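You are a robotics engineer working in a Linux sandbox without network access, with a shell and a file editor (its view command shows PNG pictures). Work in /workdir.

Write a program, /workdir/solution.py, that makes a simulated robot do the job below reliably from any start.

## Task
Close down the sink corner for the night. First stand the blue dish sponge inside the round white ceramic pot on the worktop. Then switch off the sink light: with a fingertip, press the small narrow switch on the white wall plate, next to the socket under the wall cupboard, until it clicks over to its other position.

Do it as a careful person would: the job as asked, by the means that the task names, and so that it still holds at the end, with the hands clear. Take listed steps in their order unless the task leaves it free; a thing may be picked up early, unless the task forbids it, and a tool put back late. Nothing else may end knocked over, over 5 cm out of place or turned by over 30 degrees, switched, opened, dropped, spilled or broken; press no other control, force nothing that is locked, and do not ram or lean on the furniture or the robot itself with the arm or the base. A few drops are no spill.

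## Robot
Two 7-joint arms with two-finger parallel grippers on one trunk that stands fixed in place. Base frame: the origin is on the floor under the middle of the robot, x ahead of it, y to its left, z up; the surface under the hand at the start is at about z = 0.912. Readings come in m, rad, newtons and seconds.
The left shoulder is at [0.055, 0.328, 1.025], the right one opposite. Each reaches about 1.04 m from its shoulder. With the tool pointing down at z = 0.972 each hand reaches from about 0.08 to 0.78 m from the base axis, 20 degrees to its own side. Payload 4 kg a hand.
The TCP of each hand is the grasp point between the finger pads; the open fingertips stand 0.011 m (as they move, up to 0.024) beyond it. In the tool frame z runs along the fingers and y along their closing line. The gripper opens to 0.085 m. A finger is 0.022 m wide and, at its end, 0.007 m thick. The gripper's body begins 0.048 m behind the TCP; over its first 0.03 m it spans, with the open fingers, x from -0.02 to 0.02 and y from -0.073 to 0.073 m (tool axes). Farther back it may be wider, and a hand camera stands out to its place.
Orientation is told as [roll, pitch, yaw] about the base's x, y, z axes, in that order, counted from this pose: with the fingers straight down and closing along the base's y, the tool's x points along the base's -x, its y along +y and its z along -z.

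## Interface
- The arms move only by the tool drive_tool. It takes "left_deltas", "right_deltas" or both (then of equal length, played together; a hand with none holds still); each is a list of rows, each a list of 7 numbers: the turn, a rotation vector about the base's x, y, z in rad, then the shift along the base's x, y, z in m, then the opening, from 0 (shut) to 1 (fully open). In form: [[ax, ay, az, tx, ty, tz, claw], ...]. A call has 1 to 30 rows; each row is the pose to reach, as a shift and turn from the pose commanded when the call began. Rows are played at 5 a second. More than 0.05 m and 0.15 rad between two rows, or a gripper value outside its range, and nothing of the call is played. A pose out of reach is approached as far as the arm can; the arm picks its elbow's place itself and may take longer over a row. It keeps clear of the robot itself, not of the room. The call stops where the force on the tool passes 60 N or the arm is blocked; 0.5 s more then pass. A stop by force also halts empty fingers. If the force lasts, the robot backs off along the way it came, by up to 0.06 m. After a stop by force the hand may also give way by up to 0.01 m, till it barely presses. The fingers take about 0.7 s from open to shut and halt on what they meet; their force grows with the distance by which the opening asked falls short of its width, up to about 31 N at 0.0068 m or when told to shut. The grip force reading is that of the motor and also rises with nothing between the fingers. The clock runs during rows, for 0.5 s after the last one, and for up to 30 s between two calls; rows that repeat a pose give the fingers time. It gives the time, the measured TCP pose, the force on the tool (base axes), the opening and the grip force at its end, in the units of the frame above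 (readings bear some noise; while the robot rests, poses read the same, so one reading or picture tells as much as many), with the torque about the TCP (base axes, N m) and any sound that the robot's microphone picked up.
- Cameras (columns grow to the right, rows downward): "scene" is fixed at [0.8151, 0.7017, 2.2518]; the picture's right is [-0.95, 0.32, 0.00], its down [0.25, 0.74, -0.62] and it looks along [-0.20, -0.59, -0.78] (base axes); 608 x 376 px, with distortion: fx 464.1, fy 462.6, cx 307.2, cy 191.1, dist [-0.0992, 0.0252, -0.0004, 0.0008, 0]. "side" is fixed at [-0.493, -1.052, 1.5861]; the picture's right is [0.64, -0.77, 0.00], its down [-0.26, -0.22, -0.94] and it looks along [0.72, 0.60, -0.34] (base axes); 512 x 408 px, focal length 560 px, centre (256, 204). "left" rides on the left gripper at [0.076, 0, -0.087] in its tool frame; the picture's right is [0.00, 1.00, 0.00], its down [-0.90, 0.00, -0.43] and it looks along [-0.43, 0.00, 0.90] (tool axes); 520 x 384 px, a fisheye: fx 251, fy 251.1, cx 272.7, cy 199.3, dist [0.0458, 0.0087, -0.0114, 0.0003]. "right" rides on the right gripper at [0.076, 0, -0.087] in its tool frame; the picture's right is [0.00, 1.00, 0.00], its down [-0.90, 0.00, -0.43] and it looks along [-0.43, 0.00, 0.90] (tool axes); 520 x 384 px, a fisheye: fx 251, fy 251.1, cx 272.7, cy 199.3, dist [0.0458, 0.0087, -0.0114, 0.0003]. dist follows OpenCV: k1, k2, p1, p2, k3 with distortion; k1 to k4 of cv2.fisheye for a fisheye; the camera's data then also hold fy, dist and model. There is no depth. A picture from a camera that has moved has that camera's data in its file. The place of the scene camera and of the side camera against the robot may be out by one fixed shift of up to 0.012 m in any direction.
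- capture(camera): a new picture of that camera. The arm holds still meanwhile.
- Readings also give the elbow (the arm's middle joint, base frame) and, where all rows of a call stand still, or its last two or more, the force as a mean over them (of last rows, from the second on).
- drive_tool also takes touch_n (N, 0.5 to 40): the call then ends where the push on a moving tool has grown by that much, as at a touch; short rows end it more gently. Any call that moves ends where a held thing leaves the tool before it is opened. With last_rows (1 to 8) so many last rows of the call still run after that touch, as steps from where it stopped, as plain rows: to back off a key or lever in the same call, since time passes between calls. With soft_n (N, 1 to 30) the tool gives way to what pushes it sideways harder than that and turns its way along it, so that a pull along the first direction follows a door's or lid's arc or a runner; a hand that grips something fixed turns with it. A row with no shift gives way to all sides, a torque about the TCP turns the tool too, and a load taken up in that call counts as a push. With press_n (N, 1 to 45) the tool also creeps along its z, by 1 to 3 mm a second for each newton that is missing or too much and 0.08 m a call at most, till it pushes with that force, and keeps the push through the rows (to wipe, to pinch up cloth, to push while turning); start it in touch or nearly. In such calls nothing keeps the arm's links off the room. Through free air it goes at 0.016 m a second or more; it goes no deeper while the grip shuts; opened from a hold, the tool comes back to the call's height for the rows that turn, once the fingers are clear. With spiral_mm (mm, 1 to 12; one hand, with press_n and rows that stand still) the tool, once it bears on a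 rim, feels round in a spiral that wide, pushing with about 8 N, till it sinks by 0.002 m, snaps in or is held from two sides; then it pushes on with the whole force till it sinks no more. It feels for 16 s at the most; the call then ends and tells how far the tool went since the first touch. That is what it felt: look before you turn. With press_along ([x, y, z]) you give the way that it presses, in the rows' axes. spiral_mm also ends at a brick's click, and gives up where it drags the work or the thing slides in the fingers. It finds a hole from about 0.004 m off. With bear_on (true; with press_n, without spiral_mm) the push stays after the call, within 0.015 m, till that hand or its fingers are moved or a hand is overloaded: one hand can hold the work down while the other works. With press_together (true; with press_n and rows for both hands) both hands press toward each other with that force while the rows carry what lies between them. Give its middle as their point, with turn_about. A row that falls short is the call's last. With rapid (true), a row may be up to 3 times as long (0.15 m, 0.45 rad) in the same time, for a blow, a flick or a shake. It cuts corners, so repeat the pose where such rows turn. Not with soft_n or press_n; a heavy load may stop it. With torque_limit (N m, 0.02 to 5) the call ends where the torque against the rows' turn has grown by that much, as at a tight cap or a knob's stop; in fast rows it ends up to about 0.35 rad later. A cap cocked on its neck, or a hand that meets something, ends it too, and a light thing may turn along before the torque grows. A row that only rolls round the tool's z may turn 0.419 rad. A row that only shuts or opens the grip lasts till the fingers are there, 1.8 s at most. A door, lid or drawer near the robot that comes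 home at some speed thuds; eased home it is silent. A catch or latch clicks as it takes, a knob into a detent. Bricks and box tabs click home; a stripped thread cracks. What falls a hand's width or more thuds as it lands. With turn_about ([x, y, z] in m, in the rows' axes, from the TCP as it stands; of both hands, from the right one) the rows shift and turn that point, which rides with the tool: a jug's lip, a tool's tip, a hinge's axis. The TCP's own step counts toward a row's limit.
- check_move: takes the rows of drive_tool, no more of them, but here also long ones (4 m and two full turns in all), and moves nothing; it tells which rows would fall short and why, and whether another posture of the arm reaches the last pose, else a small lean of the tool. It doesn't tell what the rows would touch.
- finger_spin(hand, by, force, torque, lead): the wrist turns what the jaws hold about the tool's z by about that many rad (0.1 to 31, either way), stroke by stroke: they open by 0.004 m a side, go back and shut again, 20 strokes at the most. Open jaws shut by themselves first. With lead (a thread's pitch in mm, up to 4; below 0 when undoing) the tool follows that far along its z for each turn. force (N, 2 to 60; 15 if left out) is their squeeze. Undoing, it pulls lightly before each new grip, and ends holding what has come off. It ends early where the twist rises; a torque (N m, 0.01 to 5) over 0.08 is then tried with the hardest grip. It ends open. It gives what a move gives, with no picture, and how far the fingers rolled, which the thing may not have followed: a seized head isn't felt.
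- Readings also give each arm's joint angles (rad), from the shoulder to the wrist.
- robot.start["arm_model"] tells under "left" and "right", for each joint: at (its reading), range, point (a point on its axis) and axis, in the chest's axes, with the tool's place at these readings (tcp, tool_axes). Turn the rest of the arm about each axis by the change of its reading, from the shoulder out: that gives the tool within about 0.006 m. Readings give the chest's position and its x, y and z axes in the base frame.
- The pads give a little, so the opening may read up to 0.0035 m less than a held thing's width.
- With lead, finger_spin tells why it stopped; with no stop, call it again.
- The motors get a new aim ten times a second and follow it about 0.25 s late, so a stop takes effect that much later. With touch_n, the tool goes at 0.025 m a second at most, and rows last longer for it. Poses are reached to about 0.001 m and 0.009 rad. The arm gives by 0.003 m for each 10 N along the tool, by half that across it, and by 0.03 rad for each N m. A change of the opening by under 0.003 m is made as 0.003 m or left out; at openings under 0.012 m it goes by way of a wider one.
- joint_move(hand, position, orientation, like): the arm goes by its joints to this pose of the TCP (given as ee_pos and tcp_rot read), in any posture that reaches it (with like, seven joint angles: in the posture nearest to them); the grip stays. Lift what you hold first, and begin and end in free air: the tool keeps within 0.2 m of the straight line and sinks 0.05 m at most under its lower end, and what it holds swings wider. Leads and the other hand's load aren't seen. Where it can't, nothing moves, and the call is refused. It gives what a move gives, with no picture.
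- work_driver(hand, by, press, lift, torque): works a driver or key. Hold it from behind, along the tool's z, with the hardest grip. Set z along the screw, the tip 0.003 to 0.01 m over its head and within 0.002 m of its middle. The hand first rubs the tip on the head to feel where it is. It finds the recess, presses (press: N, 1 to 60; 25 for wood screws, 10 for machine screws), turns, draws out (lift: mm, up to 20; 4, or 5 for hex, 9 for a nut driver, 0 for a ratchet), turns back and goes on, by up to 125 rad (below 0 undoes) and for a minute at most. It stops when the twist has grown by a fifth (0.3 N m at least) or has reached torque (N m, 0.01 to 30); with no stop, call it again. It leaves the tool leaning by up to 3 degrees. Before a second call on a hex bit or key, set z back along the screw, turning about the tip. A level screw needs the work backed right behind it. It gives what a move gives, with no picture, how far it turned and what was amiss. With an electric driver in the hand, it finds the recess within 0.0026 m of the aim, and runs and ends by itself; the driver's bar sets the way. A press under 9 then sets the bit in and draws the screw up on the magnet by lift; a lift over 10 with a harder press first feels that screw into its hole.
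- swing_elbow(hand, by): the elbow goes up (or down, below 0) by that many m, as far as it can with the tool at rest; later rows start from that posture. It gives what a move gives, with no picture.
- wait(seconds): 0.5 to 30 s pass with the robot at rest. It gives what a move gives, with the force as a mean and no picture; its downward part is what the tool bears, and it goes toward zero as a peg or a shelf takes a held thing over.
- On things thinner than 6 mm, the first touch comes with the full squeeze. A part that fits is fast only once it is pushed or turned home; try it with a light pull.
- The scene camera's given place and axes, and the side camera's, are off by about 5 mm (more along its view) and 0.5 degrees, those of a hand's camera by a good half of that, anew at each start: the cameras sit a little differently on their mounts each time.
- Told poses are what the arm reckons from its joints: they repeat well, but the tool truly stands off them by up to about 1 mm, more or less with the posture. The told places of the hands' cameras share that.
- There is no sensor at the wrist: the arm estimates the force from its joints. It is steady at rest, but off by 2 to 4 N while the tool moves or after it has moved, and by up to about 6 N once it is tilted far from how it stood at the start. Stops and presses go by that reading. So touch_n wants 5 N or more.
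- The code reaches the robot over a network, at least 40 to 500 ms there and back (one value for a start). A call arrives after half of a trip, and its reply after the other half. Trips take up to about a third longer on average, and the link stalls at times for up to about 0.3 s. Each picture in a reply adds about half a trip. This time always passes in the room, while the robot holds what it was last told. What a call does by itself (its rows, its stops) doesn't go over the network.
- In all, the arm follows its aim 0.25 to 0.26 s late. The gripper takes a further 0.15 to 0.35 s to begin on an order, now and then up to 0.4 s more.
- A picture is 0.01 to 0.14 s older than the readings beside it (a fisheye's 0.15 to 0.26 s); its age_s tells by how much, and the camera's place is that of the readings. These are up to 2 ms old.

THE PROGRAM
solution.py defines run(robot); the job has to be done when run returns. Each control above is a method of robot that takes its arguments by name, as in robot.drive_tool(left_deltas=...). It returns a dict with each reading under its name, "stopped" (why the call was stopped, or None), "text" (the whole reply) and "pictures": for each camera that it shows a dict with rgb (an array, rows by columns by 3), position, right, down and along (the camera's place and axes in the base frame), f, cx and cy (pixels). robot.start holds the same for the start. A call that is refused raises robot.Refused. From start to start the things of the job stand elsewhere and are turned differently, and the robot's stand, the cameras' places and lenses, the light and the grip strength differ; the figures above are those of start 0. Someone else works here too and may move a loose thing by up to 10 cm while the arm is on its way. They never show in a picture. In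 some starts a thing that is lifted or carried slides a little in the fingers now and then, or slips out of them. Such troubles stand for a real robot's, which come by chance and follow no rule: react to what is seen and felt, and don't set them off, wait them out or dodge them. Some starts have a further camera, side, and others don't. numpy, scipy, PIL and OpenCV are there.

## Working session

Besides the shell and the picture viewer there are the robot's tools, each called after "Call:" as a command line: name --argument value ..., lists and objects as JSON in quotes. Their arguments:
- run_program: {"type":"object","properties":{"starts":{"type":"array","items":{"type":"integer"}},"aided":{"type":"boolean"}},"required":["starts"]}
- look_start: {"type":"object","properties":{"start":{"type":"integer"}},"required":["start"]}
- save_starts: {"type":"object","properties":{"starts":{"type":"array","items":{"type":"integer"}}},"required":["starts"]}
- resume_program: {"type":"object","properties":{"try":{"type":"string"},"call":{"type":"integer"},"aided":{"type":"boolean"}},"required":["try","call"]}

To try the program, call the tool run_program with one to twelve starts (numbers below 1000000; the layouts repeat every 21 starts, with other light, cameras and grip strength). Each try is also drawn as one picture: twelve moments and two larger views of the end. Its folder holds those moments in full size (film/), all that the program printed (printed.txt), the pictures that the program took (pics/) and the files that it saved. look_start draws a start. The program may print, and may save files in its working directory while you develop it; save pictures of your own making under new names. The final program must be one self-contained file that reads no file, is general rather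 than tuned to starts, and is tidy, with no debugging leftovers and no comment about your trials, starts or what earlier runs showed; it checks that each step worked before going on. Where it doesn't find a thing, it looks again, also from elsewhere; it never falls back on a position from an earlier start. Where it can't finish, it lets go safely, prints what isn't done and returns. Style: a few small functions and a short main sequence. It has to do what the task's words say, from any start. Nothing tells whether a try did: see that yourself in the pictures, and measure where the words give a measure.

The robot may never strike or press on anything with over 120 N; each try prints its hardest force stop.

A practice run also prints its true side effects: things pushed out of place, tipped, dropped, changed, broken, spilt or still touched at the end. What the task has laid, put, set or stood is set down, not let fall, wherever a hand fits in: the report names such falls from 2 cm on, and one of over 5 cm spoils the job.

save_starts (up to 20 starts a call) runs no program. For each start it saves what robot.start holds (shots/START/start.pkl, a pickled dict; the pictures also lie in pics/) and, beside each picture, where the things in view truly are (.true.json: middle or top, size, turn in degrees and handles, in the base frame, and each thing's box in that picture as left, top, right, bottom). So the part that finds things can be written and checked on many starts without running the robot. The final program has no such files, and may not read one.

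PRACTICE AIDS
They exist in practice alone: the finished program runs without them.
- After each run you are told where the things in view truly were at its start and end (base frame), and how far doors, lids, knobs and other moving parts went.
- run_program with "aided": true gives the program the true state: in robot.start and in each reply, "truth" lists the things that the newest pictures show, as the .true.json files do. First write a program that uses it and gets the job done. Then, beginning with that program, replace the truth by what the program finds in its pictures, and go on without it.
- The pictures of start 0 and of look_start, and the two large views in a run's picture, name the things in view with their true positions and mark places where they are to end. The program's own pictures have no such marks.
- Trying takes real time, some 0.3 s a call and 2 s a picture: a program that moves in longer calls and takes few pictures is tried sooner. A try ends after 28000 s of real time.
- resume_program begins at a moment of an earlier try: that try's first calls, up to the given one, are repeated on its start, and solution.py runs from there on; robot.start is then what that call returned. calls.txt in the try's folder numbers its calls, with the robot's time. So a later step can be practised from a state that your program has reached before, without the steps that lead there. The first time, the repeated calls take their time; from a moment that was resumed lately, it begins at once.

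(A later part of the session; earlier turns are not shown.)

```bash
cd /workdir && cat src/c_arm.py src/d_job.py
```

```text
# ---- the arm

class Arm:
    """One arm: its newest readings, a model to rehearse moves on, and the moves themselves."""

    def __init__(self, robot, side):
        self.robot, self.side, self.reply = robot, side, robot.start
        model = robot.start["arm_model"][side]
        chest = frame(robot.start["chest position"], np.transpose(robot.start["chest axes"]))
        self.home, (self.low, self.high) = np.array(model["at"]), np.transpose(model["range"])
        self.pivots, self.axes = apply(chest, np.array(model["point"])), np.array(model["axis"]) @ chest[:3, :3].T
        self.home_tool = chest @ frame(model["tcp"], np.transpose(model["tool_axes"]))
        self.gap = OPEN

    def read(self, name):
        return np.array(self.reply[f"{self.side}_{name}"])

    @property
    def tool(self):
        told = Rotation.from_euler("xyz", self.read("tcp_rot")).as_matrix()
        return frame(self.read("ee_pos"), told @ np.diag([-1, 1, -1]))

    def is_near(self, pose):
        change = offset(self.tool, pose)
        return norm(change[:3]) < 0.3 and norm(change[3:]) < 0.025

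    def look(self):
        return View(self.robot.capture(camera=self.side)["pictures"][self.side])

    def unwind(self, bearing):
        """Put the joints in the middle of their ranges, with the hand hanging at this bearing from the shoulder."""
        x, y, _ = (frame(self.pivots[1]) @ turn("Z", bearing) @ shift(0.29))[:3, 3]
        self.reply = self.robot.joint_move(hand=self.side, position=[x, y, 1.15], like=[0, 0, 0, 1.6, 0, 1.6, 0],
                                           orientation=[0, 0, np.radians(bearing % 360 - 180)])

    def move(self, goal, step=0.03, **options):
        """Go straight to a pose. Only a touch that was asked for may end the move early."""
        change = offset(self.tool, goal)
        count = int(np.clip(np.ceil(max(norm(change[:3]) / 0.12, norm(change[3:]) / step)), 1, 29))
        rows = [[*(change * k / count).tolist(), self.gap / OPEN] for k in (*range(1, count + 1), count)]
        self.reply = self.robot.drive_tool(**{f"{self.side}_deltas": rows}, **options)
        if not options and (self.reply["stopped"] or apart(self.tool, goal) > 0.03):
            raise Failed(f"the hand didn't get where it was sent ({self.reply['stopped'] or 'out of reach'})")

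    def travel(self, poses):
        for pose in poses:
            if norm(offset(self.tool, pose)) > 0.001:
                self.move(pose)

    def grip(self, gap):
        self.gap = gap
        self.move(self.tool)

    def posture(self, joints):
        """Pivots, axes and tool pose for each row of joint angles."""
        spins = Rotation.from_rotvec(((joints - self.home)[..., None] * self.axes).reshape(-1, 3))
        steps = frame(self.pivots, spins.as_matrix().reshape(-1, 7, 3, 3)) @ frame(-self.pivots)
        links = np.stack(list(accumulate(np.swapaxes(steps, 0, 1), np.matmul)), 1)
        axes = np.einsum("nkij,kj->nki", links[..., :3, :3], self.axes)
        return apply(links, self.pivots[:, None])[:, :, 0], axes, links[:, -1] @ self.home_tool

    def balls(self, joints):
        """Centres and radii of balls that cover the arm and the hand."""
        pivots, _, tool = self.posture(joints)
        upper, fore = (np.linspace(pivots[:, a], pivots[:, a + 2], n, axis=1)[:, 1:] for a, n in ((1, 3), (3, 6)))
        finger = np.array([(0, 0.004 + self.gap / 2, -0.004, 0.012), (0, 0.01 + self.gap / 2, -0.04, 0.02),
                           (0, 0.035 + self.gap / 5, -0.07, 0.023)])
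        hand = np.r_[finger, finger * (1, -1, 1, 1), HAND]
        return np.hstack([upper, fore, apply(tool, hand[:, :3])]), np.r_[[0.07] * 2, [0.055] * 5, hand[:, 3]]

    def room(self, joints, boxes):
        """Least distance, in radii, from a ball's centre to boxes given as frame, low and high corner."""
        centres, radii = self.balls(joints)
        inside = [(apply(inv(pose), centres), low, high) for pose, low, high in boxes]
        return (np.min([norm(p - np.clip(p, low, high), axis=-1) for p, low, high in inside], 0) / radii).min(-1)

    def strain(self, joints):
        """How far each joint is into the last stretch before its limit."""
        return joints - np.clip(joints, self.low + 0.35, self.high - 0.35)

    def track(self, joints, goals):
        """Joint angles with which the arm would follow the tool to poses near by."""
        for _ in range(3):
            pivots, axes, tool = self.posture(joints)
            columns = np.concatenate([axes, np.cross(axes, tool[:, None, :3, 3] - pivots)], -1)
            jacobian, relief = np.swapaxes(columns, 1, 2), -0.05 * self.strain(joints)[..., None]
            relief[:, 3] = 0
            wanted = offset(tool, goals)[..., None] - jacobian @ relief
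            change = columns @ np.linalg.solve(jacobian @ columns + 1e-4 * np.eye(6), wanted) + relief
            joints = np.clip(joints + np.clip(change[..., 0], -0.3, 0.3), self.low, self.high)
        return joints

    def rehearse(self, routes, boxes, steps=12):
        """Cost of each route of poses: low with room to spare, infinite if blocked or out of reach."""
        joints = np.tile(self.read("joint angles"), (len(routes), 1))
        costs, alive = np.zeros(len(routes)), np.arange(len(routes))
        least = min(1.1, 0.9 * self.room(joints[:1], boxes)[0])
        for leg, left in product(range(routes.shape[1]), range(steps, 0, -1)):
            tool = self.posture(joints)[2]
            change = offset(tool, routes[alive, leg]) / left
            goals = frame(tool[:, :3, 3] + change[:, 3:],
                          Rotation.from_rotvec(change[:, :3]).as_matrix() @ tool[:, :3, :3])
            after = self.track(joints, goals)
            room, miss = self.room(after, boxes), norm(offset(self.posture(after)[2], goals), axis=1)
            costs[alive] += (0.1 * norm(after - joints, axis=1) + (self.strain(after) ** 2).sum(1)
                             + np.maximum(1.8 - room, 0) ** 2)
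            good = (room > least) & (miss < 0.004)
            costs[alive[~good]] = np.inf
            alive, joints = alive[good], after[good]
            if not good.any():
                break
        return costs


# ---- planning

class Job:
    """The working arm, and where the kitchen and the pot were last seen."""

    def __init__(self, robot):
        views = {name: View(robot.start["pictures"][name]) for name in ("scene", "left", "right")}
        self.kitchen, self.pot, self.held = find_kitchen(views.values()), None, None
        if self.kitchen is None:
            raise Failed("the worktop isn't seen")
        self.arm, idle = sorted((Arm(robot, side) for side in ("left", "right")),
                                key=lambda arm: norm(arm.pivots[1] - self.kitchen[:3, 3]))
        if abs((inv(self.kitchen) @ idle.tool)[1, 3]) < 0.75:
            idle.unwind(80 * np.sign(idle.pivots[1, 1]))
        self.arm.unwind(0)
        self.views = [views["left"], views["right"]]

    def plan(self, options):
        """The best of the options (route, dislike, note) as a way, led into by one more pose, and its note."""
        routes, dislikes, notes = zip(*options)
        boxes = [(np.eye(4), *box) for box in ROBOT_BODY] + [(self.kitchen, *box) for box in FURNITURE]
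        if self.pot is not None:
            boxes.append((self.pot, *POT_BOX))
        leads = [self.arm.tool] + [self.kitchen @ shift(x, 0, 1.15) @ pointing(bearing, tilt) for x in (-0.55, -0.45)
                                   for bearing, tilt in ((-90, 0), (0, 45), (90, 0))]
        ways = np.array([[lead, *route] for lead in leads for route in routes])
        costs = self.arm.rehearse(ways, boxes) + np.tile(dislikes, len(leads))
        if np.isinf(costs.min()):
            raise NoWay("there is no free way for the arm")
        return ways[costs.argmin()], notes[costs.argmin() % len(routes)]

    def look_at(self, point, distance, bearing, tilt):
        """Picture of a point of the kitchen, taken from about this distance, bearing and tilt."""
        x, y, _ = point - apply(inv(self.kitchen), self.arm.pivots)[1]
        bearing += np.degrees(np.arctan2(y, x)) / 2
        way, _ = self.plan(([self.kitchen @ shift(*point) @ pointing(bearing + aside, tilt + up)
                             @ frame(-CAMERA - SIGHT * distance * (1 - nearer))],
                            abs(aside) / 50 + abs(up) / 20 + 3 * nearer, None)
                           for aside, up, nearer in product((0, -20, 20, -40, 40), (0, -10, 10), (0, 0.2)))
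        self.arm.travel(way)
        return self.arm.look()


def backed_off(tool):
    """Pose above and behind this one, from which the camera sees what lies between the fingers there."""
    return shift(z=0.07) @ tool @ shift(z=-0.08)


def grasps(sponge):
    """Ways to take the sponge by one end: tool pose, the same in the sponge's frame, a dislike and the width."""
    for end, bearing, tilt in product(sponge @ turn("X", (0, 180)), (0, 90, 180, 270), (0, 15, 30, 45, 55, 63, 72, 80)):
        wide = bearing % 180 == 90
        depth = 0.002 if wide else 0.004 + 0.012 * np.cos(np.radians(tilt))
        tool = end @ shift(z=SPONGE[2] / 2 - depth) @ pointing(bearing, tilt)
        tool[2, 3] = max(tool[2, 3], WORKTOP_Z + 0.027)
        if tool[2, 2] < -0.1 and abs(tool[2, 1]) < 0.1:
            yield tool, inv(end) @ tool, 2.0 * wide + abs(tilt - 30) / 100, SPONGE[0 if wide else 1]


def seats_in(pot):
    """Places for the sponge's foot in the pot, each with its skew against the length of the mouth."""
    return [(shift(z=POT_FLOOR_Z - RIM_Z) @ pot, skew) for skew in (0, -12, 12)]


def seats_beside(job):
    """Free places for the sponge's foot on the worktop, turned like the pot."""
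    places = apply(job.kitchen, np.array(list(product((-0.54, -0.43, -0.32), (-0.12, 0, 0.12), (WORKTOP_Z,)))))
    return [(frame(place, job.pot[:3, :3]), 0) for place in places if norm(place[:2] - job.pot[:2, 3]) > 0.15]


def placings(held, seats):
    """Options to set the held sponge on a seat: poses to look from, over the seat, on it and clear of it."""
    for (seat, skew), way in product(seats, (0, 180)):
        down = seat @ turn("Z", way + skew) @ shift(z=SPONGE[2] / 2) @ held
        over = shift(z=RIM_Z + 0.022 - seat[2, 3]) @ down
        ahead = np.cross(over[:3, 1], (0, 0, -1))
        behind = frame(-ahead * (0.06 + 0.13 * ahead @ over[:3, 2])) @ over
        yield [seat @ turn("Z", 2 * skew) @ inv(seat) @ behind, over, down, backed_off(down)], abs(skew) / 6, None


def transfers(sponge, seats):
    """Options to take the sponge and set it on a seat: poses to hover, grasp and lift, then those to set it."""
    for tool, held, dislike, width in grasps(sponge):
        for route, more, _ in placings(held, seats):
            lifted = shift(z=route[0][2, 3] - tool[2, 3]) @ tool
            yield [backed_off(tool), tool, lifted, *route], dislike + more, (sponge, held, width)


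# ---- the steps

def survey(job):
    """Look over the worktop till the pot and the sponge are seen. Gives the sponge's pose, None if it's in the pot."""
    pot = sponge = None
    for viewpoint in VIEWPOINTS:
        view = job.look_at(*viewpoint)
        if pot is None:
            pot = find_pot(view, job.kitchen @ shift(-0.32, -0.02, RIM_Z), (0.30, 0.22))
        if sponge is None:
            sponge = find_sponge(view, job.kitchen)
        if pot is not None:
            job.pot = pot
            if stands_in_pot(view, job):
                return None
            if sponge is not None and viewpoint != VIEWPOINTS[0]:
                return sponge
    raise Failed(f"the {'pot' if pot is None else 'sponge'} isn't seen")


def stands_in_pot(view, job):
    rays = blue_outline(view, job.kitchen)
    if rays is None:
        return False
    errors = outline_errors(view, rays, shift(z=POT_FLOOR_Z + SPONGE[2] / 2 - RIM_Z) @ job.pot)
    DEBUG.append(errors)
    return errors.min() > -0.02


def pick_up(job, sponge, seats):
    """Hover at the sponge till it's seen to stay put, then take it so that it can be set on one of the seats."""
    arm = job.arm
    for _ in range(5):
        (lead, hover, grasp, lifted, *_), (_, held, width) = job.plan(transfers(sponge, seats))
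        if arm.is_near(hover):
            break
        arm.travel([lead, hover])
        sponge = find_sponge(arm.look(), job.kitchen)
        if sponge is None:
            raise Failed("the sponge is no longer where it was")
    else:
        raise Failed("the sponge's place stays unsure")
    arm.travel([hover])
    arm.move(grasp, step=0.015)
    arm.look()
    arm.grip(width - 0.014)
    job.held = held
    arm.look()
    arm.move(lifted, step=0.02)


def set_down(job, seats):
    """Look at the pot till it's seen to stay put, then stand the held sponge on one of seats(job)."""
    arm = job.arm
    for _ in range(5):
        (lead, look, over, down, clear), _ = job.plan(placings(job.held, seats(job)))
        if arm.is_near(look):
            break
        arm.travel([lead, look])
        pot = find_pot(arm.look(), job.pot, (0.13, 0.13))
        if pot is None:
            raise Failed("the pot is no longer where it was")
        job.pot = pot
    arm.move(over)
    arm.look()
    arm.move(down, step=0.01)
    arm.look()
    arm.grip(arm.gap + 0.024)
    job.held = None
    arm.move(clear, step=0.015)
    arm.grip(OPEN)


def press_switch(job):
    arm = job.arm
    arm.grip(0)
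    plate = find_plate(job.look_at((0, -0.02, SWITCH_Z), 0.26, 0, 88), job.kitchen)
    if plate is None:
        raise Failed("the switch isn't seen")
    (lead, ready, touch, _), _ = job.plan(
        ([plate @ shift(x, 0, z) @ pointing(bearing, tilt) @ frame(-FINGERTIP)
          for x, z in ((-0.025, 0.024), (0.003, 0.024), (-0.005, 0))], abs(bearing) / 30 + abs(tilt - 92) / 16, None)
        for bearing, tilt in product((0, -15, 15, -30, 30), (80, 85, 92, 100)))
    arm.travel([lead, ready])
    out = -plate[:3, 0]
    arm.move(frame(-0.012 * out) @ touch, step=0.002, touch_n=6)
    arm.move(frame(0.005 * out) @ arm.tool)
    for step in range(10):
        arm.move(shift(z=-0.004) @ arm.tool)
        if "click" in arm.reply["text"]:
            break
    arm.move(frame(0.03 * out + (0, 0, 0.015)) @ arm.tool, step=0.01)
    job.look_at((0, -0.02, SWITCH_Z), 0.26, 0, 88)


def run(robot):
    job = Job(robot)
    sponge = survey(job)
    pick_up(job, sponge, seats_in(job.pot))
    set_down(job, lambda job: seats_in(job.pot))
    print("in pot", stands_in_pot(job.arm.look(), job))
    press_switch(job)
```

```bash
cd /workdir && cat dev/build.sh dev/wrap.py dev/see.sh dev/off.py dev/t3.py dev/ed.py
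```

```text
cd /workdir; cat src/a_head.py src/b_vision.py src/c_arm.py src/d_job.py > /tmp/s.py
if [ "$1" = final ]; then grep -v 'DEBUG' /tmp/s.py > solution.py; else cat /tmp/s.py dev/wrap.py $1 > solution.py; fi; python -m py_compile solution.py; wc -l solution.py


# ================= dev wrapper
import pickle, time as _time, traceback
DEBUG=[]; LOG=[]; TRUTH={}; CALLS=[]
def _att(t): return round(np.degrees(np.arctan2(t[0,1],-t[1,1]))),round(np.degrees(np.arccos(np.clip(-t[2,2],-1,1))))
def _who(): return '/'.join(f.name for f in traceback.extract_stack()[:-2] if f.name not in('run','_run','<module>','w','look','move','travel') and f.filename==_who.__code__.co_filename)
class Proxy:
    def __init__(s,r):
        s.r=r; s.start=r.start; s.Refused=r.Refused; s.note(r.start)
        LOG.append(('start','scene',r.start))
    def note(s,rep):
        for t in rep.get('truth',[]): TRUTH[t['name']]=t
    def capture(s,camera):
        rep=s.r.capture(camera=camera); s.note(rep); rep['known']=dict(TRUTH); LOG.append((_who(),camera,rep))
        sp=[t for t in rep.get('truth',[]) if t['name']=='dish sponge']
        print(f'  pic{len(LOG)-1}',_who(),sp[0]['centre'] if sp else ''); return rep
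    def __getattr__(s,n):
        def call(**kw):
            rep=getattr(s.r,n)(**kw); d=kw.get('hand') or ('left' if 'left_deltas' in kw else 'right'); CALLS.append((n,kw,{k:v for k,v in rep.items() if k not in('truth','pictures')}))
            t=frame(rep[d+'_ee_pos'],Rotation.from_euler('xyz',rep[d+'_tcp_rot']).as_matrix()@np.diag([-1,1,-1]))
            extra=[l for l in rep['text'].split('\n') if not l.startswith(('left_','right_','chest','time_s')) and 'allow a turn' not in l]
            print(f"  c{len(CALLS)+len(LOG)-1} {rep['time_s']} {_who()} {rep[d+'_ee_pos']} {_att(t)} F{rep[d+'_force']} g{rep[d+'_finger_gap']}/{rep[d+'_grip_force']} q{np.round(rep[d+'_joint angles'],1)}",*extra); return rep
        return call
def _wrap(a): return (a+90)%180-90
def _err(name,pose):
    t=TRUTH.get({'find_pot':'sponge pot','find_sponge':'dish sponge','find_plate':'sink light switch','find_kitchen':'sink light switch'}[name])
    if pose is None or t is None: return None if pose is None else pose[:3,3].round(3)
    if name=='find_pot': return ((pose[:2,3]-(t.get('centre') or t['top'])[:2])*1000).round(), round(_wrap(np.degrees(np.arctan2(pose[1,0],pose[0,0]))-t['yaw']))
    if name=='find_sponge':
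        C=np.array(t['corners'])[:,:2]; d=np.linalg.svd(C-C.mean(0))[2][0]
        return ((pose[:3,3]-t['centre'])*1000).round(), round(_wrap(np.degrees(np.arctan2(pose[1,0],pose[0,0])-np.arctan2(d[1],d[0]))))
    return ((pose[:3,3]-t['pivot'])*1000).round()
def _spy(name):
    f=globals()[name]
    def w(*a,**k):
        DEBUG.clear(); r=f(*a,**k); d=DEBUG[-1] if DEBUG else None
        if isinstance(d,np.ndarray): d=f'sum {np.nansum(d)/len(d):.2f} seen {np.isfinite(d).mean():.2f}'
        print('SEE',name,'err',_err(name,r),d); return r
    globals()[name]=w
for _n in('find_pot','find_sponge','find_plate','find_kitchen'): _spy(_n)
_reh=Arm.rehearse
def _rehearse(s,routes,boxes):
    t=_time.process_time(); c=_reh(s,routes,boxes); print(f'  plan {np.isfinite(c).sum()}/{len(c)} min {c.min():.1f} {_time.process_time()-t:.1f}s'); return c
Arm.rehearse=_rehearse
_run=run
def run(robot):
    import io,contextlib
    out=io.StringIO()
    with contextlib.redirect_stdout(out):
        try: _run(Proxy(robot))
        except Exception: print('EXC',traceback.format_exc()[-500:])
    pickle.dump(LOG[:55],open('log.pkl','wb')); pickle.dump(CALLS,open('calls.pkl','wb')); open('trace.txt','w').write(out.getvalue())
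    print('\n'.join(l for l in out.getvalue().split('\n') if not l.startswith(('  c','  p','SEE'))))
for d in "$@"; do echo -n "${d##*_start}: "; grep SEE $d/trace.txt | sed -e 's/SEE find_//; s/ err//; s/array//; s/ seen 1.00//; s/sum /q/; s/[()]//g; s/\.,/,/g; s/\.\]/]/g; s/\. / /g; s/  */ /g; s/\[ /[/g' | tr '\n' '|'; echo; done
import sys,glob,pickle; sys.path.insert(0,'/workdir/dev')
import lib, numpy as np
DEBUG=[]
exec(open('/workdir/src/a_head.py').read()+open('/workdir/src/b_vision.py').read())
np.set_printoptions(suppress=True,linewidth=200)
def pics(d):
    """[(k,tag,picture,tool,truth)] of hand pictures"""
    L=pickle.load(open(d+'/log.pkl','rb')); C=pickle.load(open(d+'/calls.pkl','rb')); out=[]; n=0
    for l in open(d+'/trace.txt'):
        if l.startswith('  c'): n+=1
        if l.startswith('  pic'):
            k=int(l.split()[0][3:])
            if k>=len(L): break
            tag,cam,rep=L[k]
            if cam in('left','right'):
                r=C[n-1][2]; out.append((k,tag,rep['pictures'][cam],frame(r[cam+'_ee_pos'],Rotation.from_euler('xyz',r[cam+'_tcp_rot']).as_matrix()@np.diag([-1,1,-1])),{**L[-1][2]['known'],**rep['known']}))
    return out,L[0][2]
def tpot(T): t=T['sponge pot']; return shift(z=RIM_Z)@level(*(t.get('centre') or t['top'])[:2],t['yaw'])
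def tsponge(T):
    t=T['dish sponge']; C=np.array(t['corners'])[:,:2]; d=np.linalg.svd(C-C.mean(0))[2][0]
    return frame(t['centre'])@turn('Z',np.degrees(np.arctan2(d[1],d[0])))
def tk(d): F=lib.frames()[int(d.split('start')[-1])%21]; return level(F[0],F[1],np.degrees(F[2]))
def dyaw(a,b): return round((np.degrees(np.arctan2(a[1,0],a[0,0])-np.arctan2(b[1,0],b[0,0]))+90)%180-90)
from off import *
ims=[];lab=[]
for d in sorted(glob.glob('/workdir/runs/00[78]_*')):
    P,st=pics(d); c=find_fingers([View(p,inv(t)) for k,tag,p,t,T in P[:2]]); q=np.nanmean(DEBUG[-1]); out=f"{d[-2:]} c{(c*1000).round(1)} q{q:.2f}"
    for k,tag,p,t,T in P:
        if tag=='pick_up' and 'sp' not in out:
            v=View(p,frame(-t[:3,:3]@c)); s=find_sponge(v,tk(d)); out+=f' sp{((s[:3,3]-tsponge(T)[:3,3])*1000).round()[:2]} {DEBUG[-1][0]}'
            im=cv2.resize(p['rgb'],None,fx=3,fy=3,interpolation=cv2.INTER_NEAREST); r=blue_outline(v,tk(d)); uv=v.pixels(v.eye+r)
            for u in uv: cv2.circle(im,tuple((u*3+1).round().astype(int)),0,(255,255,0),-1)
            for u in v.pixels(apply(tsponge(T),np.array(list(product((-.5,.5),repeat=3)))*SPONGE)): cv2.circle(im,tuple((u*3+1).round().astype(int)),2,(255,0,0),-1)
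            m=(uv.mean(0)*3).astype(int); ims.append(im[m[1]-170:m[1]+170,m[0]-150:m[0]+150]); lab.append(d[-2:])
        if tag=='set_down' and 'pot' not in out:
            v=View(p,frame(-t[:3,:3]@c)); s=find_pot(v,tpot(T)@level(0.011,0.013,7),(0.05,0.05)); out+=f' pot{((s[:3,3]-tpot(T)[:3,3])*1000).round()[:2]} {dyaw(s,tpot(T))}' if s is not None else ' pot-'
        if tag.startswith('press') and 'pl' not in out:
            v=View(p,frame(-t[:3,:3]@c)); s=find_plate(v,tk(d)); out+=f" pl{((s[:3,3]-T['sink light switch']['pivot'])*1000).round()}"
    print(out)
lib.sheet(ims,5,'/workdir/dev/log.png',lab)
def sub(f,a,b):
    s=open(f).read(); assert a in s,(f,a); open(f,'w').write(s.replace(a,b))
def cut(f,a,b,new=''):
    s=open(f).read(); i=s.index(a); j=s.index(b,i) if b else len(s); open(f,'w').write(s[:i]+new+s[j:])
```

```bash
cd /workdir && cat dev/lib.py dev/logview.py dev/mc.py; cat runs/008_start44/trace.txt
```

```text
import pickle, json, glob, numpy as np, cv2, os
def load(i): return pickle.load(open(f'/workdir/shots/{i}/start.pkl','rb'))
def truth(i):
    T=[]
    for f in glob.glob(f'/workdir/shots/{i}/pics/*.true.json'):
        T+=json.load(open(f))['things']
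    return T
def ltruth(i):
    T=[]
    for d in os.listdir('/workdir/shots'):
        if int(d)%21==i%21: T+=truth(int(d))
    return T
def get(T,n):
    for t in T:
        if t['name']==n: return t
def project(p,X):
    X=np.asarray(X,float); d=X-p['position']
    x,y,z=d@p['right'],d@p['down'],d@p['along']
    k=p.get('dist'); fy=p.get('fy',p['f'])
    if p.get('model')=='fisheye':
        r=np.hypot(x,y)+1e-12; t=np.arctan2(r,z); t2=t*t
        s=t*(1+t2*(k[0]+t2*(k[1]+t2*(k[2]+t2*k[3]))))/r
        u,v=x*s,y*s
    else:
        u,v=x/z,y/z
        if k is not None:
            r2=u*u+v*v; g=1+r2*(k[0]+r2*(k[1]+r2*k[4]))
            u,v=u*g+2*k[2]*u*v+k[3]*(r2+2*u*u), v*g+k[2]*(r2+2*v*v)+2*k[3]*u*v
    return np.stack([p['f']*u+p['cx'],fy*v+p['cy']],-1)
def rays(p,uv):
    uv=np.asarray(uv,float).reshape(-1,1,2)
    K=np.array([[p['f'],0,p['cx']],[0,p.get('fy',p['f']),p['cy']],[0,0,1]])
    if p.get('model')=='fisheye': n=cv2.fisheye.undistortPoints(uv,K,np.array(p['dist']))
    else: n=cv2.undistortPoints(uv,K,np.array(p.get('dist',np.zeros(5))))
    n=n.reshape(-1,2); d=n[:,:1]*p['right']+n[:,1:]*p['down']+p['along']
    return d/np.linalg.norm(d,axis=1,keepdims=True)
def pts(T):
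    out={}
    for t in T:
        if 'pivot' in t and t['name'] not in('oven knob',): out[t['name']]=np.array(t['pivot'][:2])
        if t['name'] in('stove kettle','dish soap pump'): out[t['name']]=np.array(t['centre'][:2])
    return out
_F={}
def frames():
    """kitchen frame (origin switch pivot) per layout: (x,y,yaw)"""
    if _F: return _F
    if os.path.exists('/workdir/dev/frames.json'):
        _F.update({int(k):v for k,v in json.load(open('/workdir/dev/frames.json')).items()}); return _F
    from scipy.optimize import least_squares
    P=[pts(ltruth(i)) for i in range(21)]; names=sorted({n for p in P for n in p})
    AX=[get(ltruth(i),'sink light switch') for i in range(21)]
    def res(v):
        F=v[:63].reshape(21,3); K=v[63:].reshape(-1,2); r=[]
        for i,p in enumerate(P):
            c,s=np.cos(F[i,2]),np.sin(F[i,2])
            for n,q in p.items():
                k=K[names.index(n)]; r+=list(F[i,:2]+[c*k[0]-s*k[1],s*k[0]+c*k[1]]-q)
            if AX[i]: r.append(0.1*(F[i,2]+AX[i]['axis'][0]))
        r+=list(10*K[names.index('sink light switch')])
        return r
    v=least_squares(res,np.r_[np.tile([1,0,0],21),np.zeros(2*len(names))]).x
    print('max res',np.abs(res(v)).max()); 
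    for n,k in zip(names,v[63:].reshape(-1,2)): print(n,k.round(3))
    _F.update({i:v[3*i:3*i+3].tolist() for i in range(21)}); json.dump(_F,open('/workdir/dev/frames.json','w'))
    return _F
def k2b(i,X):
    x,y,a=frames()[i%21]; c,s=np.cos(a),np.sin(a); X=np.asarray(X,float)
    return X@np.array([[c,s,0],[-s,c,0],[0,0,1]])+[x,y,0]
def b2k(i,X):
    x,y,a=frames()[i%21]; c,s=np.cos(a),np.sin(a); X=np.asarray(X,float)
    return (X-[x,y,0])@np.array([[c,s,0],[-s,c,0],[0,0,1]]).T
def kpic(i,p):
    q=dict(p); q['position']=b2k(i,p['position'])
    for n in('right','down','along'): q[n]=b2k(i,p[n])-b2k(i,[0,0,0])
    return q
def sheet(ims, cols, path, labels=None):
    h=max(i.shape[0] for i in ims); w=max(i.shape[1] for i in ims)
    rows=(len(ims)+cols-1)//cols
    S=np.zeros((rows*h,cols*w,3),np.uint8)
    for k,i in enumerate(ims):
        r,c=divmod(k,cols); S[r*h:r*h+i.shape[0],c*w:c*w+i.shape[1]]=i
        if labels: cv2.putText(S,str(labels[k]),(c*w+5,r*h+20),0,0.6,(255,255,0),2)
    cv2.imwrite(path,S[...,::-1])
def warp(p,X):
    uv=project(p,X).astype(np.float32)
    im=cv2.remap(p['rgb'],uv[...,0],uv[...,1],cv2.INTER_LINEAR)
    ok=((X-p['position'])@p['along']>0.3*np.linalg.norm(X-p['position'],axis=-1))&(uv[...,0]>0)&(uv[...,1]>0)&(uv[...,0]<p['rgb'].shape[1]-1)&(uv[...,1]<p['rgb'].shape[0]-1)
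    return im,ok
import sys; sys.path.insert(0,'/workdir/dev')
from lib import *
L=pickle.load(open(sys.argv[1]+'/log.pkl','rb'))
a=int(sys.argv[2]) if len(sys.argv)>2 else 0; b=int(sys.argv[3]) if len(sys.argv)>3 else 99
ims=[];lab=[]
for k,(tag,cam,rep) in list(enumerate(L))[a:b]:
    ims.append(rep['pictures'][cam]['rgb']); lab.append(f'{k} {tag} {cam}')
sheet(ims,3,'/workdir/dev/log.png',lab); print(len(L), list(L[0][2]))
import sys,time; sys.path.insert(0,'/workdir/dev')
import lib, numpy as np
exec(''.join(open('/workdir/src/'+n).read() for n in('a_head.py','b_vision.py','c_arm.py','d_job.py')))
POTS={0:(-0.29,-0.16,-73),1:(-0.3,0.0,0),5:(-0.16,0.08,15)}
def layout(i):
    T=lib.ltruth(i); F=lib.frames()[i%21]; K=level(F[0],F[1],np.degrees(F[2])); p=lib.get(T,'sponge pot'); sp=lib.get(T,'dish sponge')
    C=np.array(sp['corners'])[:,:2]; d=np.linalg.svd(C-C.mean(0))[2][0]
    S=shift(z=0.958)@level(*sp['centre'][:2],np.degrees(np.arctan2(d[1],d[0])))
    P=shift(z=RIM_Z)@(level(*(p.get('centre') or p.get('top'))[:2],p['yaw']) if p else K@level(*POTS[i%21]))
    return K,P,S
class Mock:
    def __init__(s,i):
        s.start=lib.load(i); s.rep=dict(s.start); s.m={d:Arm(s,d) for d in('left','right')}
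    def drive_tool(s,**kw):
        side='left' if 'left_deltas' in kw else 'right'; a=s.m[side]; a.reply=s.rep; t=a.tool; q=a.read('joint angles')[None]
        for r in np.array(kw[side+'_deltas']):
            q=a.track(q,frame(t[:3,3]+r[3:6],Rotation.from_rotvec(r[:3]).as_matrix()@t[:3,:3])[None])
        t=a.posture(q)[2][0]; s.rep=dict(s.rep); s.rep.update({side+'_joint angles':q[0],side+'_ee_pos':t[:3,3],side+'_tcp_rot':Rotation.from_matrix(t[:3,:3]@np.diag([-1,1,-1])).as_euler('xyz')})
        return s.rep
    def joint_move(s,hand,position,like,orientation):
        a=s.m[hand]; a.reply=s.rep; g=frame(position,Rotation.from_euler('xyz',orientation).as_matrix()@np.diag([-1,1,-1])); q=np.array([like],float)
        for _ in range(20): q=a.track(q,g[None])
        Q=np.linspace(a.read('joint angles'),q[0],20); s.jroom=getattr(s,'jroom',[])+[round(float(a.room(Q,[(s.K,*b) for b in FURNITURE]).min()),1)]
        s.rep=dict(s.rep); s.rep.update({hand+'_joint angles':q[0],hand+'_ee_pos':position,hand+'_tcp_rot':orientation}); return s.rep
COST=[]
_r=Arm.rehearse
def reh(s,routes,boxes):
    c=_r(s,routes,boxes); COST.append((round(float(c.min()),1),int(np.isfinite(c).sum()))); s.boxes=boxes; return c
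Arm.rehearse=reh; Arm.look=lambda s:None
def att(K,t):
    z=(inv(K)@t)[:3]; return round(np.degrees(np.arctan2(z[0,1],-z[1,1]))),round(np.degrees(np.arccos(np.clip(-z[2,2],-1,1))))
def trial(i,K,P,S):
    global locate_kitchen
    locate_kitchen=lambda r:K; COST.clear(); r=Mock(i); r.K=K; job=Job(r); st='survey'; out=''; t=time.time()
    try:
        job.look_at((-0.42,0,0.95),0.40,0,40); st='survey2'
        job.look_at((-0.10,0,1.05),0.52,0,78); st='transfer'
        job.pot=P; way,w=plan_transfer(job,S); job.arm.travel(way); out+=f' w{w} g{att(K,way[2])} p{att(K,way[-1])}'; st='plate'
        job.arm.gap=0; job.look_at((0,0,1.17),0.33,0,88); st='press'
        way=plan_press(job,K@shift(z=SWITCH_Z)); job.arm.travel(way); out+=f' s{att(K,way[-1])} q{job.arm.read("joint angles").round(1)}'; st='ok'
    except Failed as e: st='FAIL '+st+' '+str(e)
    return st,f'{job.arm.side[0]} {r.jroom} {out} {COST} {time.time()-t:.1f}s'
def rand(seed):
    g=np.random.default_rng(seed); i=seed%21; K=layout(i)[0]
    while 1:
        p=g.uniform((-0.56,-0.16,-90),(-0.08,0.13,90)); s=g.uniform((-0.61,-0.19,-90),(-0.33,0.12,90))
        if norm(p[:2]-s[:2])>0.125: return i,K,shift(z=RIM_Z)@K@level(*p),shift(z=0.958)@K@level(*s),p.round(2),s.round(2)
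if __name__=='__main__':
    if len(sys.argv)==1:
        for i in range(21): print(i,*trial(i,*layout(i)),flush=True)
    else:
        for seed in range(int(sys.argv[1]),int(sys.argv[2])):
            *a,p,s=rand(seed); print(seed,a[0],p,s,*trial(*a),flush=True)
SEE find_kitchen err [ 7.000e+00  1.000e+00 -1.193e+03] 73.70636
  c1 10.4 __init__/unwind [0.3551, -0.3306, 1.1501] (0, 0) F[0.2, 0.4, 0.5] g0.0851/0.0 q[ 0.  -0.   0.   1.6  0.   1.6  0. ]
  plan 209/210 min 0.0 0.2s
  c2 12.6 survey/look_at [0.3074, -0.4738, 1.2238] (-11, 30) F[-2.9, 0.6, -0.3] g0.0851/0.1 q[-0.2 -0.4  0.3  1.7 -0.   1.3  0.3]
  pic1 survey/look_at [0.455, -0.642, 0.958]
SEE find_pot err (array([2., 6.]), 3) sum 0.98 seen 1.00
SEE find_sponge err (array([2., 6., 0.]), 1) [1.7, 8.7, 6.2]
  plan 165/210 min 0.1 0.2s
  c4 16.2 survey/look_at [0.4268, -0.4634, 1.13] (-7, 60) F[-2.2, 1.8, 1.1] g0.0851/0.1 q[ 0.1 -0.5  0.5  2.4 -0.5  0.2  0.8]
  pic2 survey/look_at [0.455, -0.642, 0.958]
  plan 145/1344 min 0.9 2.4s
  c6 23.1 pick_up [0.4249, -0.4785, 1.1501] (91, 0) F[0.2, 0.9, 0.4] g0.0851/0.1 q[ 1.8 -0.4  1.9  1.3  0.4  1.7  1.7]
  c7 26.5 pick_up [0.4179, -0.6431, 1.1285] (11, 30) F[-1.2, 2.2, 0.2] g0.0851/0.2 q[ 1.3 -0.3  2.1  1.5 -0.2  1.2  1.1]
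  pic3 pick_up [0.455, -0.642, 0.958]
SEE find_sponge err (array([0., 6., 0.]), 0) [1.5, 16.2, 7.6]
  plan 121/1344 min 0.7 2.2s
  c9 30.0 pick_up [0.416, -0.6425, 1.1287] (10, 30) F[0.0, 1.2, 1.1] g0.0851/0.0 q[ 1.3 -0.3  2.1  1.5 -0.2  1.2  1.1]
  c10 32.8 pick_up [0.4552, -0.6361, 0.9899] (10, 30) F[-1.0, 0.5, 0.0] g0.0851/0.0 q[ 1.5 -0.5  2.2  1.8 -0.1  0.7  1. ]
  pic4 pick_up [0.455, -0.642, 0.958]
  c12 35.6 pick_up/grip [0.4551, -0.6362, 0.9904] (10, 30) F[-1.1, 0.4, 0.4] g0.0115/13.2 q[ 1.5 -0.5  2.2  1.8 -0.1  0.7  1. ]
  pic5 pick_up [0.455, -0.638, 0.958]
  c14 37.9 pick_up [0.4559, -0.636, 1.1159] (10, 30) F[-1.1, 1.1, -0.9] g0.0115/12.8 q[ 1.4 -0.4  2.1  1.5 -0.1  1.1  1. ]
  plan 13/42 min 0.6 0.1s
  c15 41.2 set_down [0.2911, -0.334, 1.1148] (-62, 30) F[0.9, -0.7, -0.6] g0.0115/12.7 q[ 1.4  1.1  2.8  2.  -0.6  1.7  0.2]
  pic6 set_down [0.29, -0.335, 1.083]
SEE find_pot err (array([6., 3.]), 1) sum 0.99 seen 1.00
  plan 12/42 min 0.3 0.1s
  c17 43.5 set_down [0.3538, -0.4483, 1.1153] (-64, 30) F[-0.4, 0.8, -0.3] g0.0115/13.0 q[ 1.2  0.9  2.5  2.  -0.6  1.4  0.2]
  pic7 set_down [0.353, -0.449, 1.083]
  c19 46.3 set_down [0.3543, -0.448, 1.0263] (-64, 30) F[-1.8, 0.1, 2.8] g0.0115/12.9 q[ 1.2  1.   2.4  2.2 -0.8  1.2  0.3]
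  pic8 set_down [0.353, -0.449, 0.994]
  c21 48.0 set_down/grip [0.354, -0.4481, 1.0262] (-63, 30) F[-3.0, 0.0, 1.3] g0.0336/0.1 q[ 1.2  1.   2.4  2.2 -0.8  1.2  0.3]
  c22 50.8 set_down [0.3363, -0.4115, 1.1649] (-64, 30) F[0.1, -0.8, -0.1] g0.0336/0.1 q[ 1.3  0.9  2.6  1.8 -0.6  1.6  0.1]
  c23 52.3 set_down/grip [0.3362, -0.4119, 1.1648] (-64, 30) F[0.0, -0.6, -0.2] g0.0851/0.2 q[ 1.3  0.9  2.6  1.8 -0.6  1.6  0.1]
  pic9  [0.352, -0.45, 0.994]
in pot True
  c25 54.4 press_switch/grip [0.3362, -0.4119, 1.1648] (-64, 30) F[0.0, -0.5, -0.2] g0.0/30.4 q[ 1.3  0.9  2.6  1.8 -0.6  1.6  0.1]
  plan 72/210 min 0.3 0.2s
  c26 58.2 press_switch/look_at [0.7113, -0.4727, 1.1909] (-5, 88) F[-2.2, 2.6, -0.2] g0.0/30.5 q[ 0.6  0.9  1.7  2.  -2.5  1.3  1.8]
  pic10 press_switch/look_at [0.352, -0.45, 0.994]
SEE find_plate err [ 5.  7. -0.] sum 0.83 seen 1.00
  plan 42/140 min 0.2 0.2s
  c28 60.3 press_switch [0.8239, -0.4619, 1.2257] (1, 92) F[-3.8, 3.2, 0.4] g0.0/30.6 q[ 0.5  1.   1.5  1.6 -2.6  1.2  1.7]
  c29 63.5 press_switch [0.8437, -0.4614, 1.2267] (1, 92) F[-4.8, 2.9, 1.0] g0.0/30.0 q[ 0.4  1.   1.5  1.6 -2.6  1.1  1.7] stopped in row 13 (right hand): the force on the tool changed by as much as was asked; the commanded pose now lies on the row's line, as far along as the tool got
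  c30 64.5 press_switch [0.8393, -0.4613, 1.2264] (1, 92) F[-2.3, 2.1, 0.5] g0.0/30.8 q[ 0.4  1.   1.5  1.6 -2.6  1.1  1.7]
  c31 65.5 press_switch [0.8394, -0.4617, 1.222] (1, 92) F[-2.3, 3.8, 2.3] g0.0/30.9 q[ 0.4  1.   1.5  1.6 -2.6  1.1  1.7]
  c32 66.5 press_switch [0.8392, -0.4617, 1.2178] (1, 92) F[-3.1, 3.4, 1.6] g0.0/30.3 q[ 0.4  1.   1.5  1.6 -2.7  1.2  1.7]
  c33 67.5 press_switch [0.8387, -0.4615, 1.2157] (1, 92) F[-2.8, 3.8, 2.6] g0.0/30.2 q[ 0.4  1.   1.5  1.6 -2.7  1.2  1.7]
  c34 68.4 press_switch [0.8378, -0.4616, 1.2142] (1, 92) F[-4.9, 4.3, 4.7] g0.0/30.6 q[ 0.4  1.   1.5  1.6 -2.7  1.2  1.7]
  c35 69.6 press_switch [0.8391, -0.4611, 1.2057] (1, 92) F[-2.5, 2.5, 1.3] g0.0/30.5 q[ 0.4  1.   1.5  1.6 -2.7  1.2  1.7] heard: click
  c36 71.2 press_switch [0.8094, -0.4619, 1.2214] (1, 92) F[-2.0, 2.3, -0.8] g0.0/30.3 q[ 0.5  1.   1.5  1.7 -2.6  1.2  1.7]
  plan 70/210 min 0.1 0.2s
  c37 72.9 press_switch/look_at [0.7118, -0.4735, 1.1901] (-4, 88) F[0.1, 3.1, 0.4] g0.0/30.4 q[ 0.6  0.9  1.6  2.  -2.5  1.3  1.8]
  pic11 press_switch/look_at [0.352, -0.45, 0.994]
```

```bash
cd /workdir/dev && time python t3.py
```

```text
13 c[-2.3 -0.2  1.9] q0.26 sp[ 1. -3.] 1.6 pot[1. 0.] -5 pl[ 5.  1. -0.]
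t7 c[-2.7  0.8 -5.8] q0.29 sp[ 3. -0.] 1.3 pot[2. 1.] 0 pl[ 5.  1. -0.]
t8 c[-2.7 -0.2  1.3] q0.22 sp[ 4. -0.] 1.5 pot[ 3. -1.] 0 pl[ 5. -0.  1.]
42 c[-0.6 -2.6 -6.1] q0.25 sp[-0. -4.] 0.9 pot[-1. -1.] 0 pl[ 4. -0. -1.]
43 c[ 3.7  1.8 -6.1] q0.28 sp[1. 1.] 3.2 pot[-2.  3.] 0 pl[ 5.  1. -4.]
44 c[-0.3 -5.  -1. ] q0.30 sp[2. 1.] 1.6 pot[1. 0.] 2 pl[ 5.  2. -0.]
45 c[ 0.4  2.2 -3.2] q0.23 sp[-0. -1.] 1.5 pot[2. 1.] 2 pl[ 3.  1. -0.]
46 c[-2.2 -0.9 -1.3] q0.28 sp[1. 2.] 2.6 pot[ 2. -1.] 0 pl[ 5. -2.  0.]
47 c[-0.6  1.6 -0.3] q0.28 sp[5. 2.] 2.6 pot[3. 3.] -1 pl[7. 2. 2.]
48 c[ 4.9  4.1 -6.4] q0.28 sp[2. 5.] 4.4 pot[-0. -1.] -3 pl[ 4. -1. -0.]
51 c[ 0.4 -1.8 -3.8] q0.24 sp[2. 3.] 2.3 pot[1. 1.] 0 pl[6. 1. 0.]
52 c[-1.1  0.9 -0.9] q0.30 sp[ 1. -3.] 2.1 pot[ 0. -2.] -3 pl[ 4. -1. -2.]
53 c[-4.8 -0.3  2.2] q0.20 sp[ 2. -4.] 2.6 pot[ 4. -2.] 2 pl[-0. -0.  2.]
54 c[  1.   -3.2 -10.6] q0.28 sp[-1.  3.] 2.0 pot[2. 2.] 4
56 c[ 2.9 -0.3 -1. ] q0.29 sp[-1.  4.] 3.0 pot[-0.  0.] 2 pl[ 5.  1. -2.]
real	0m10.428s
user	0m9.361s
sys	0m1.218s
```

```bash
cd /workdir && python dev/logview.py runs/008_start44 1 12
```

```text
12 ['stopped', 'text', 'time_s', 'left_ee_pos', 'left_tcp_rot', 'left_force', 'left_wrist_torque', 'left_finger_gap', 'left_grip_force', 'left_joint angles', 'left_elbow', 'right_ee_pos', 'right_tcp_rot', 'right_force', 'right_wrist_torque', 'right_finger_gap', 'right_grip_force', 'right_joint angles', 'right_elbow', 'chest position', 'chest axes', 'truth', 'pictures', 'arm_model']
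```

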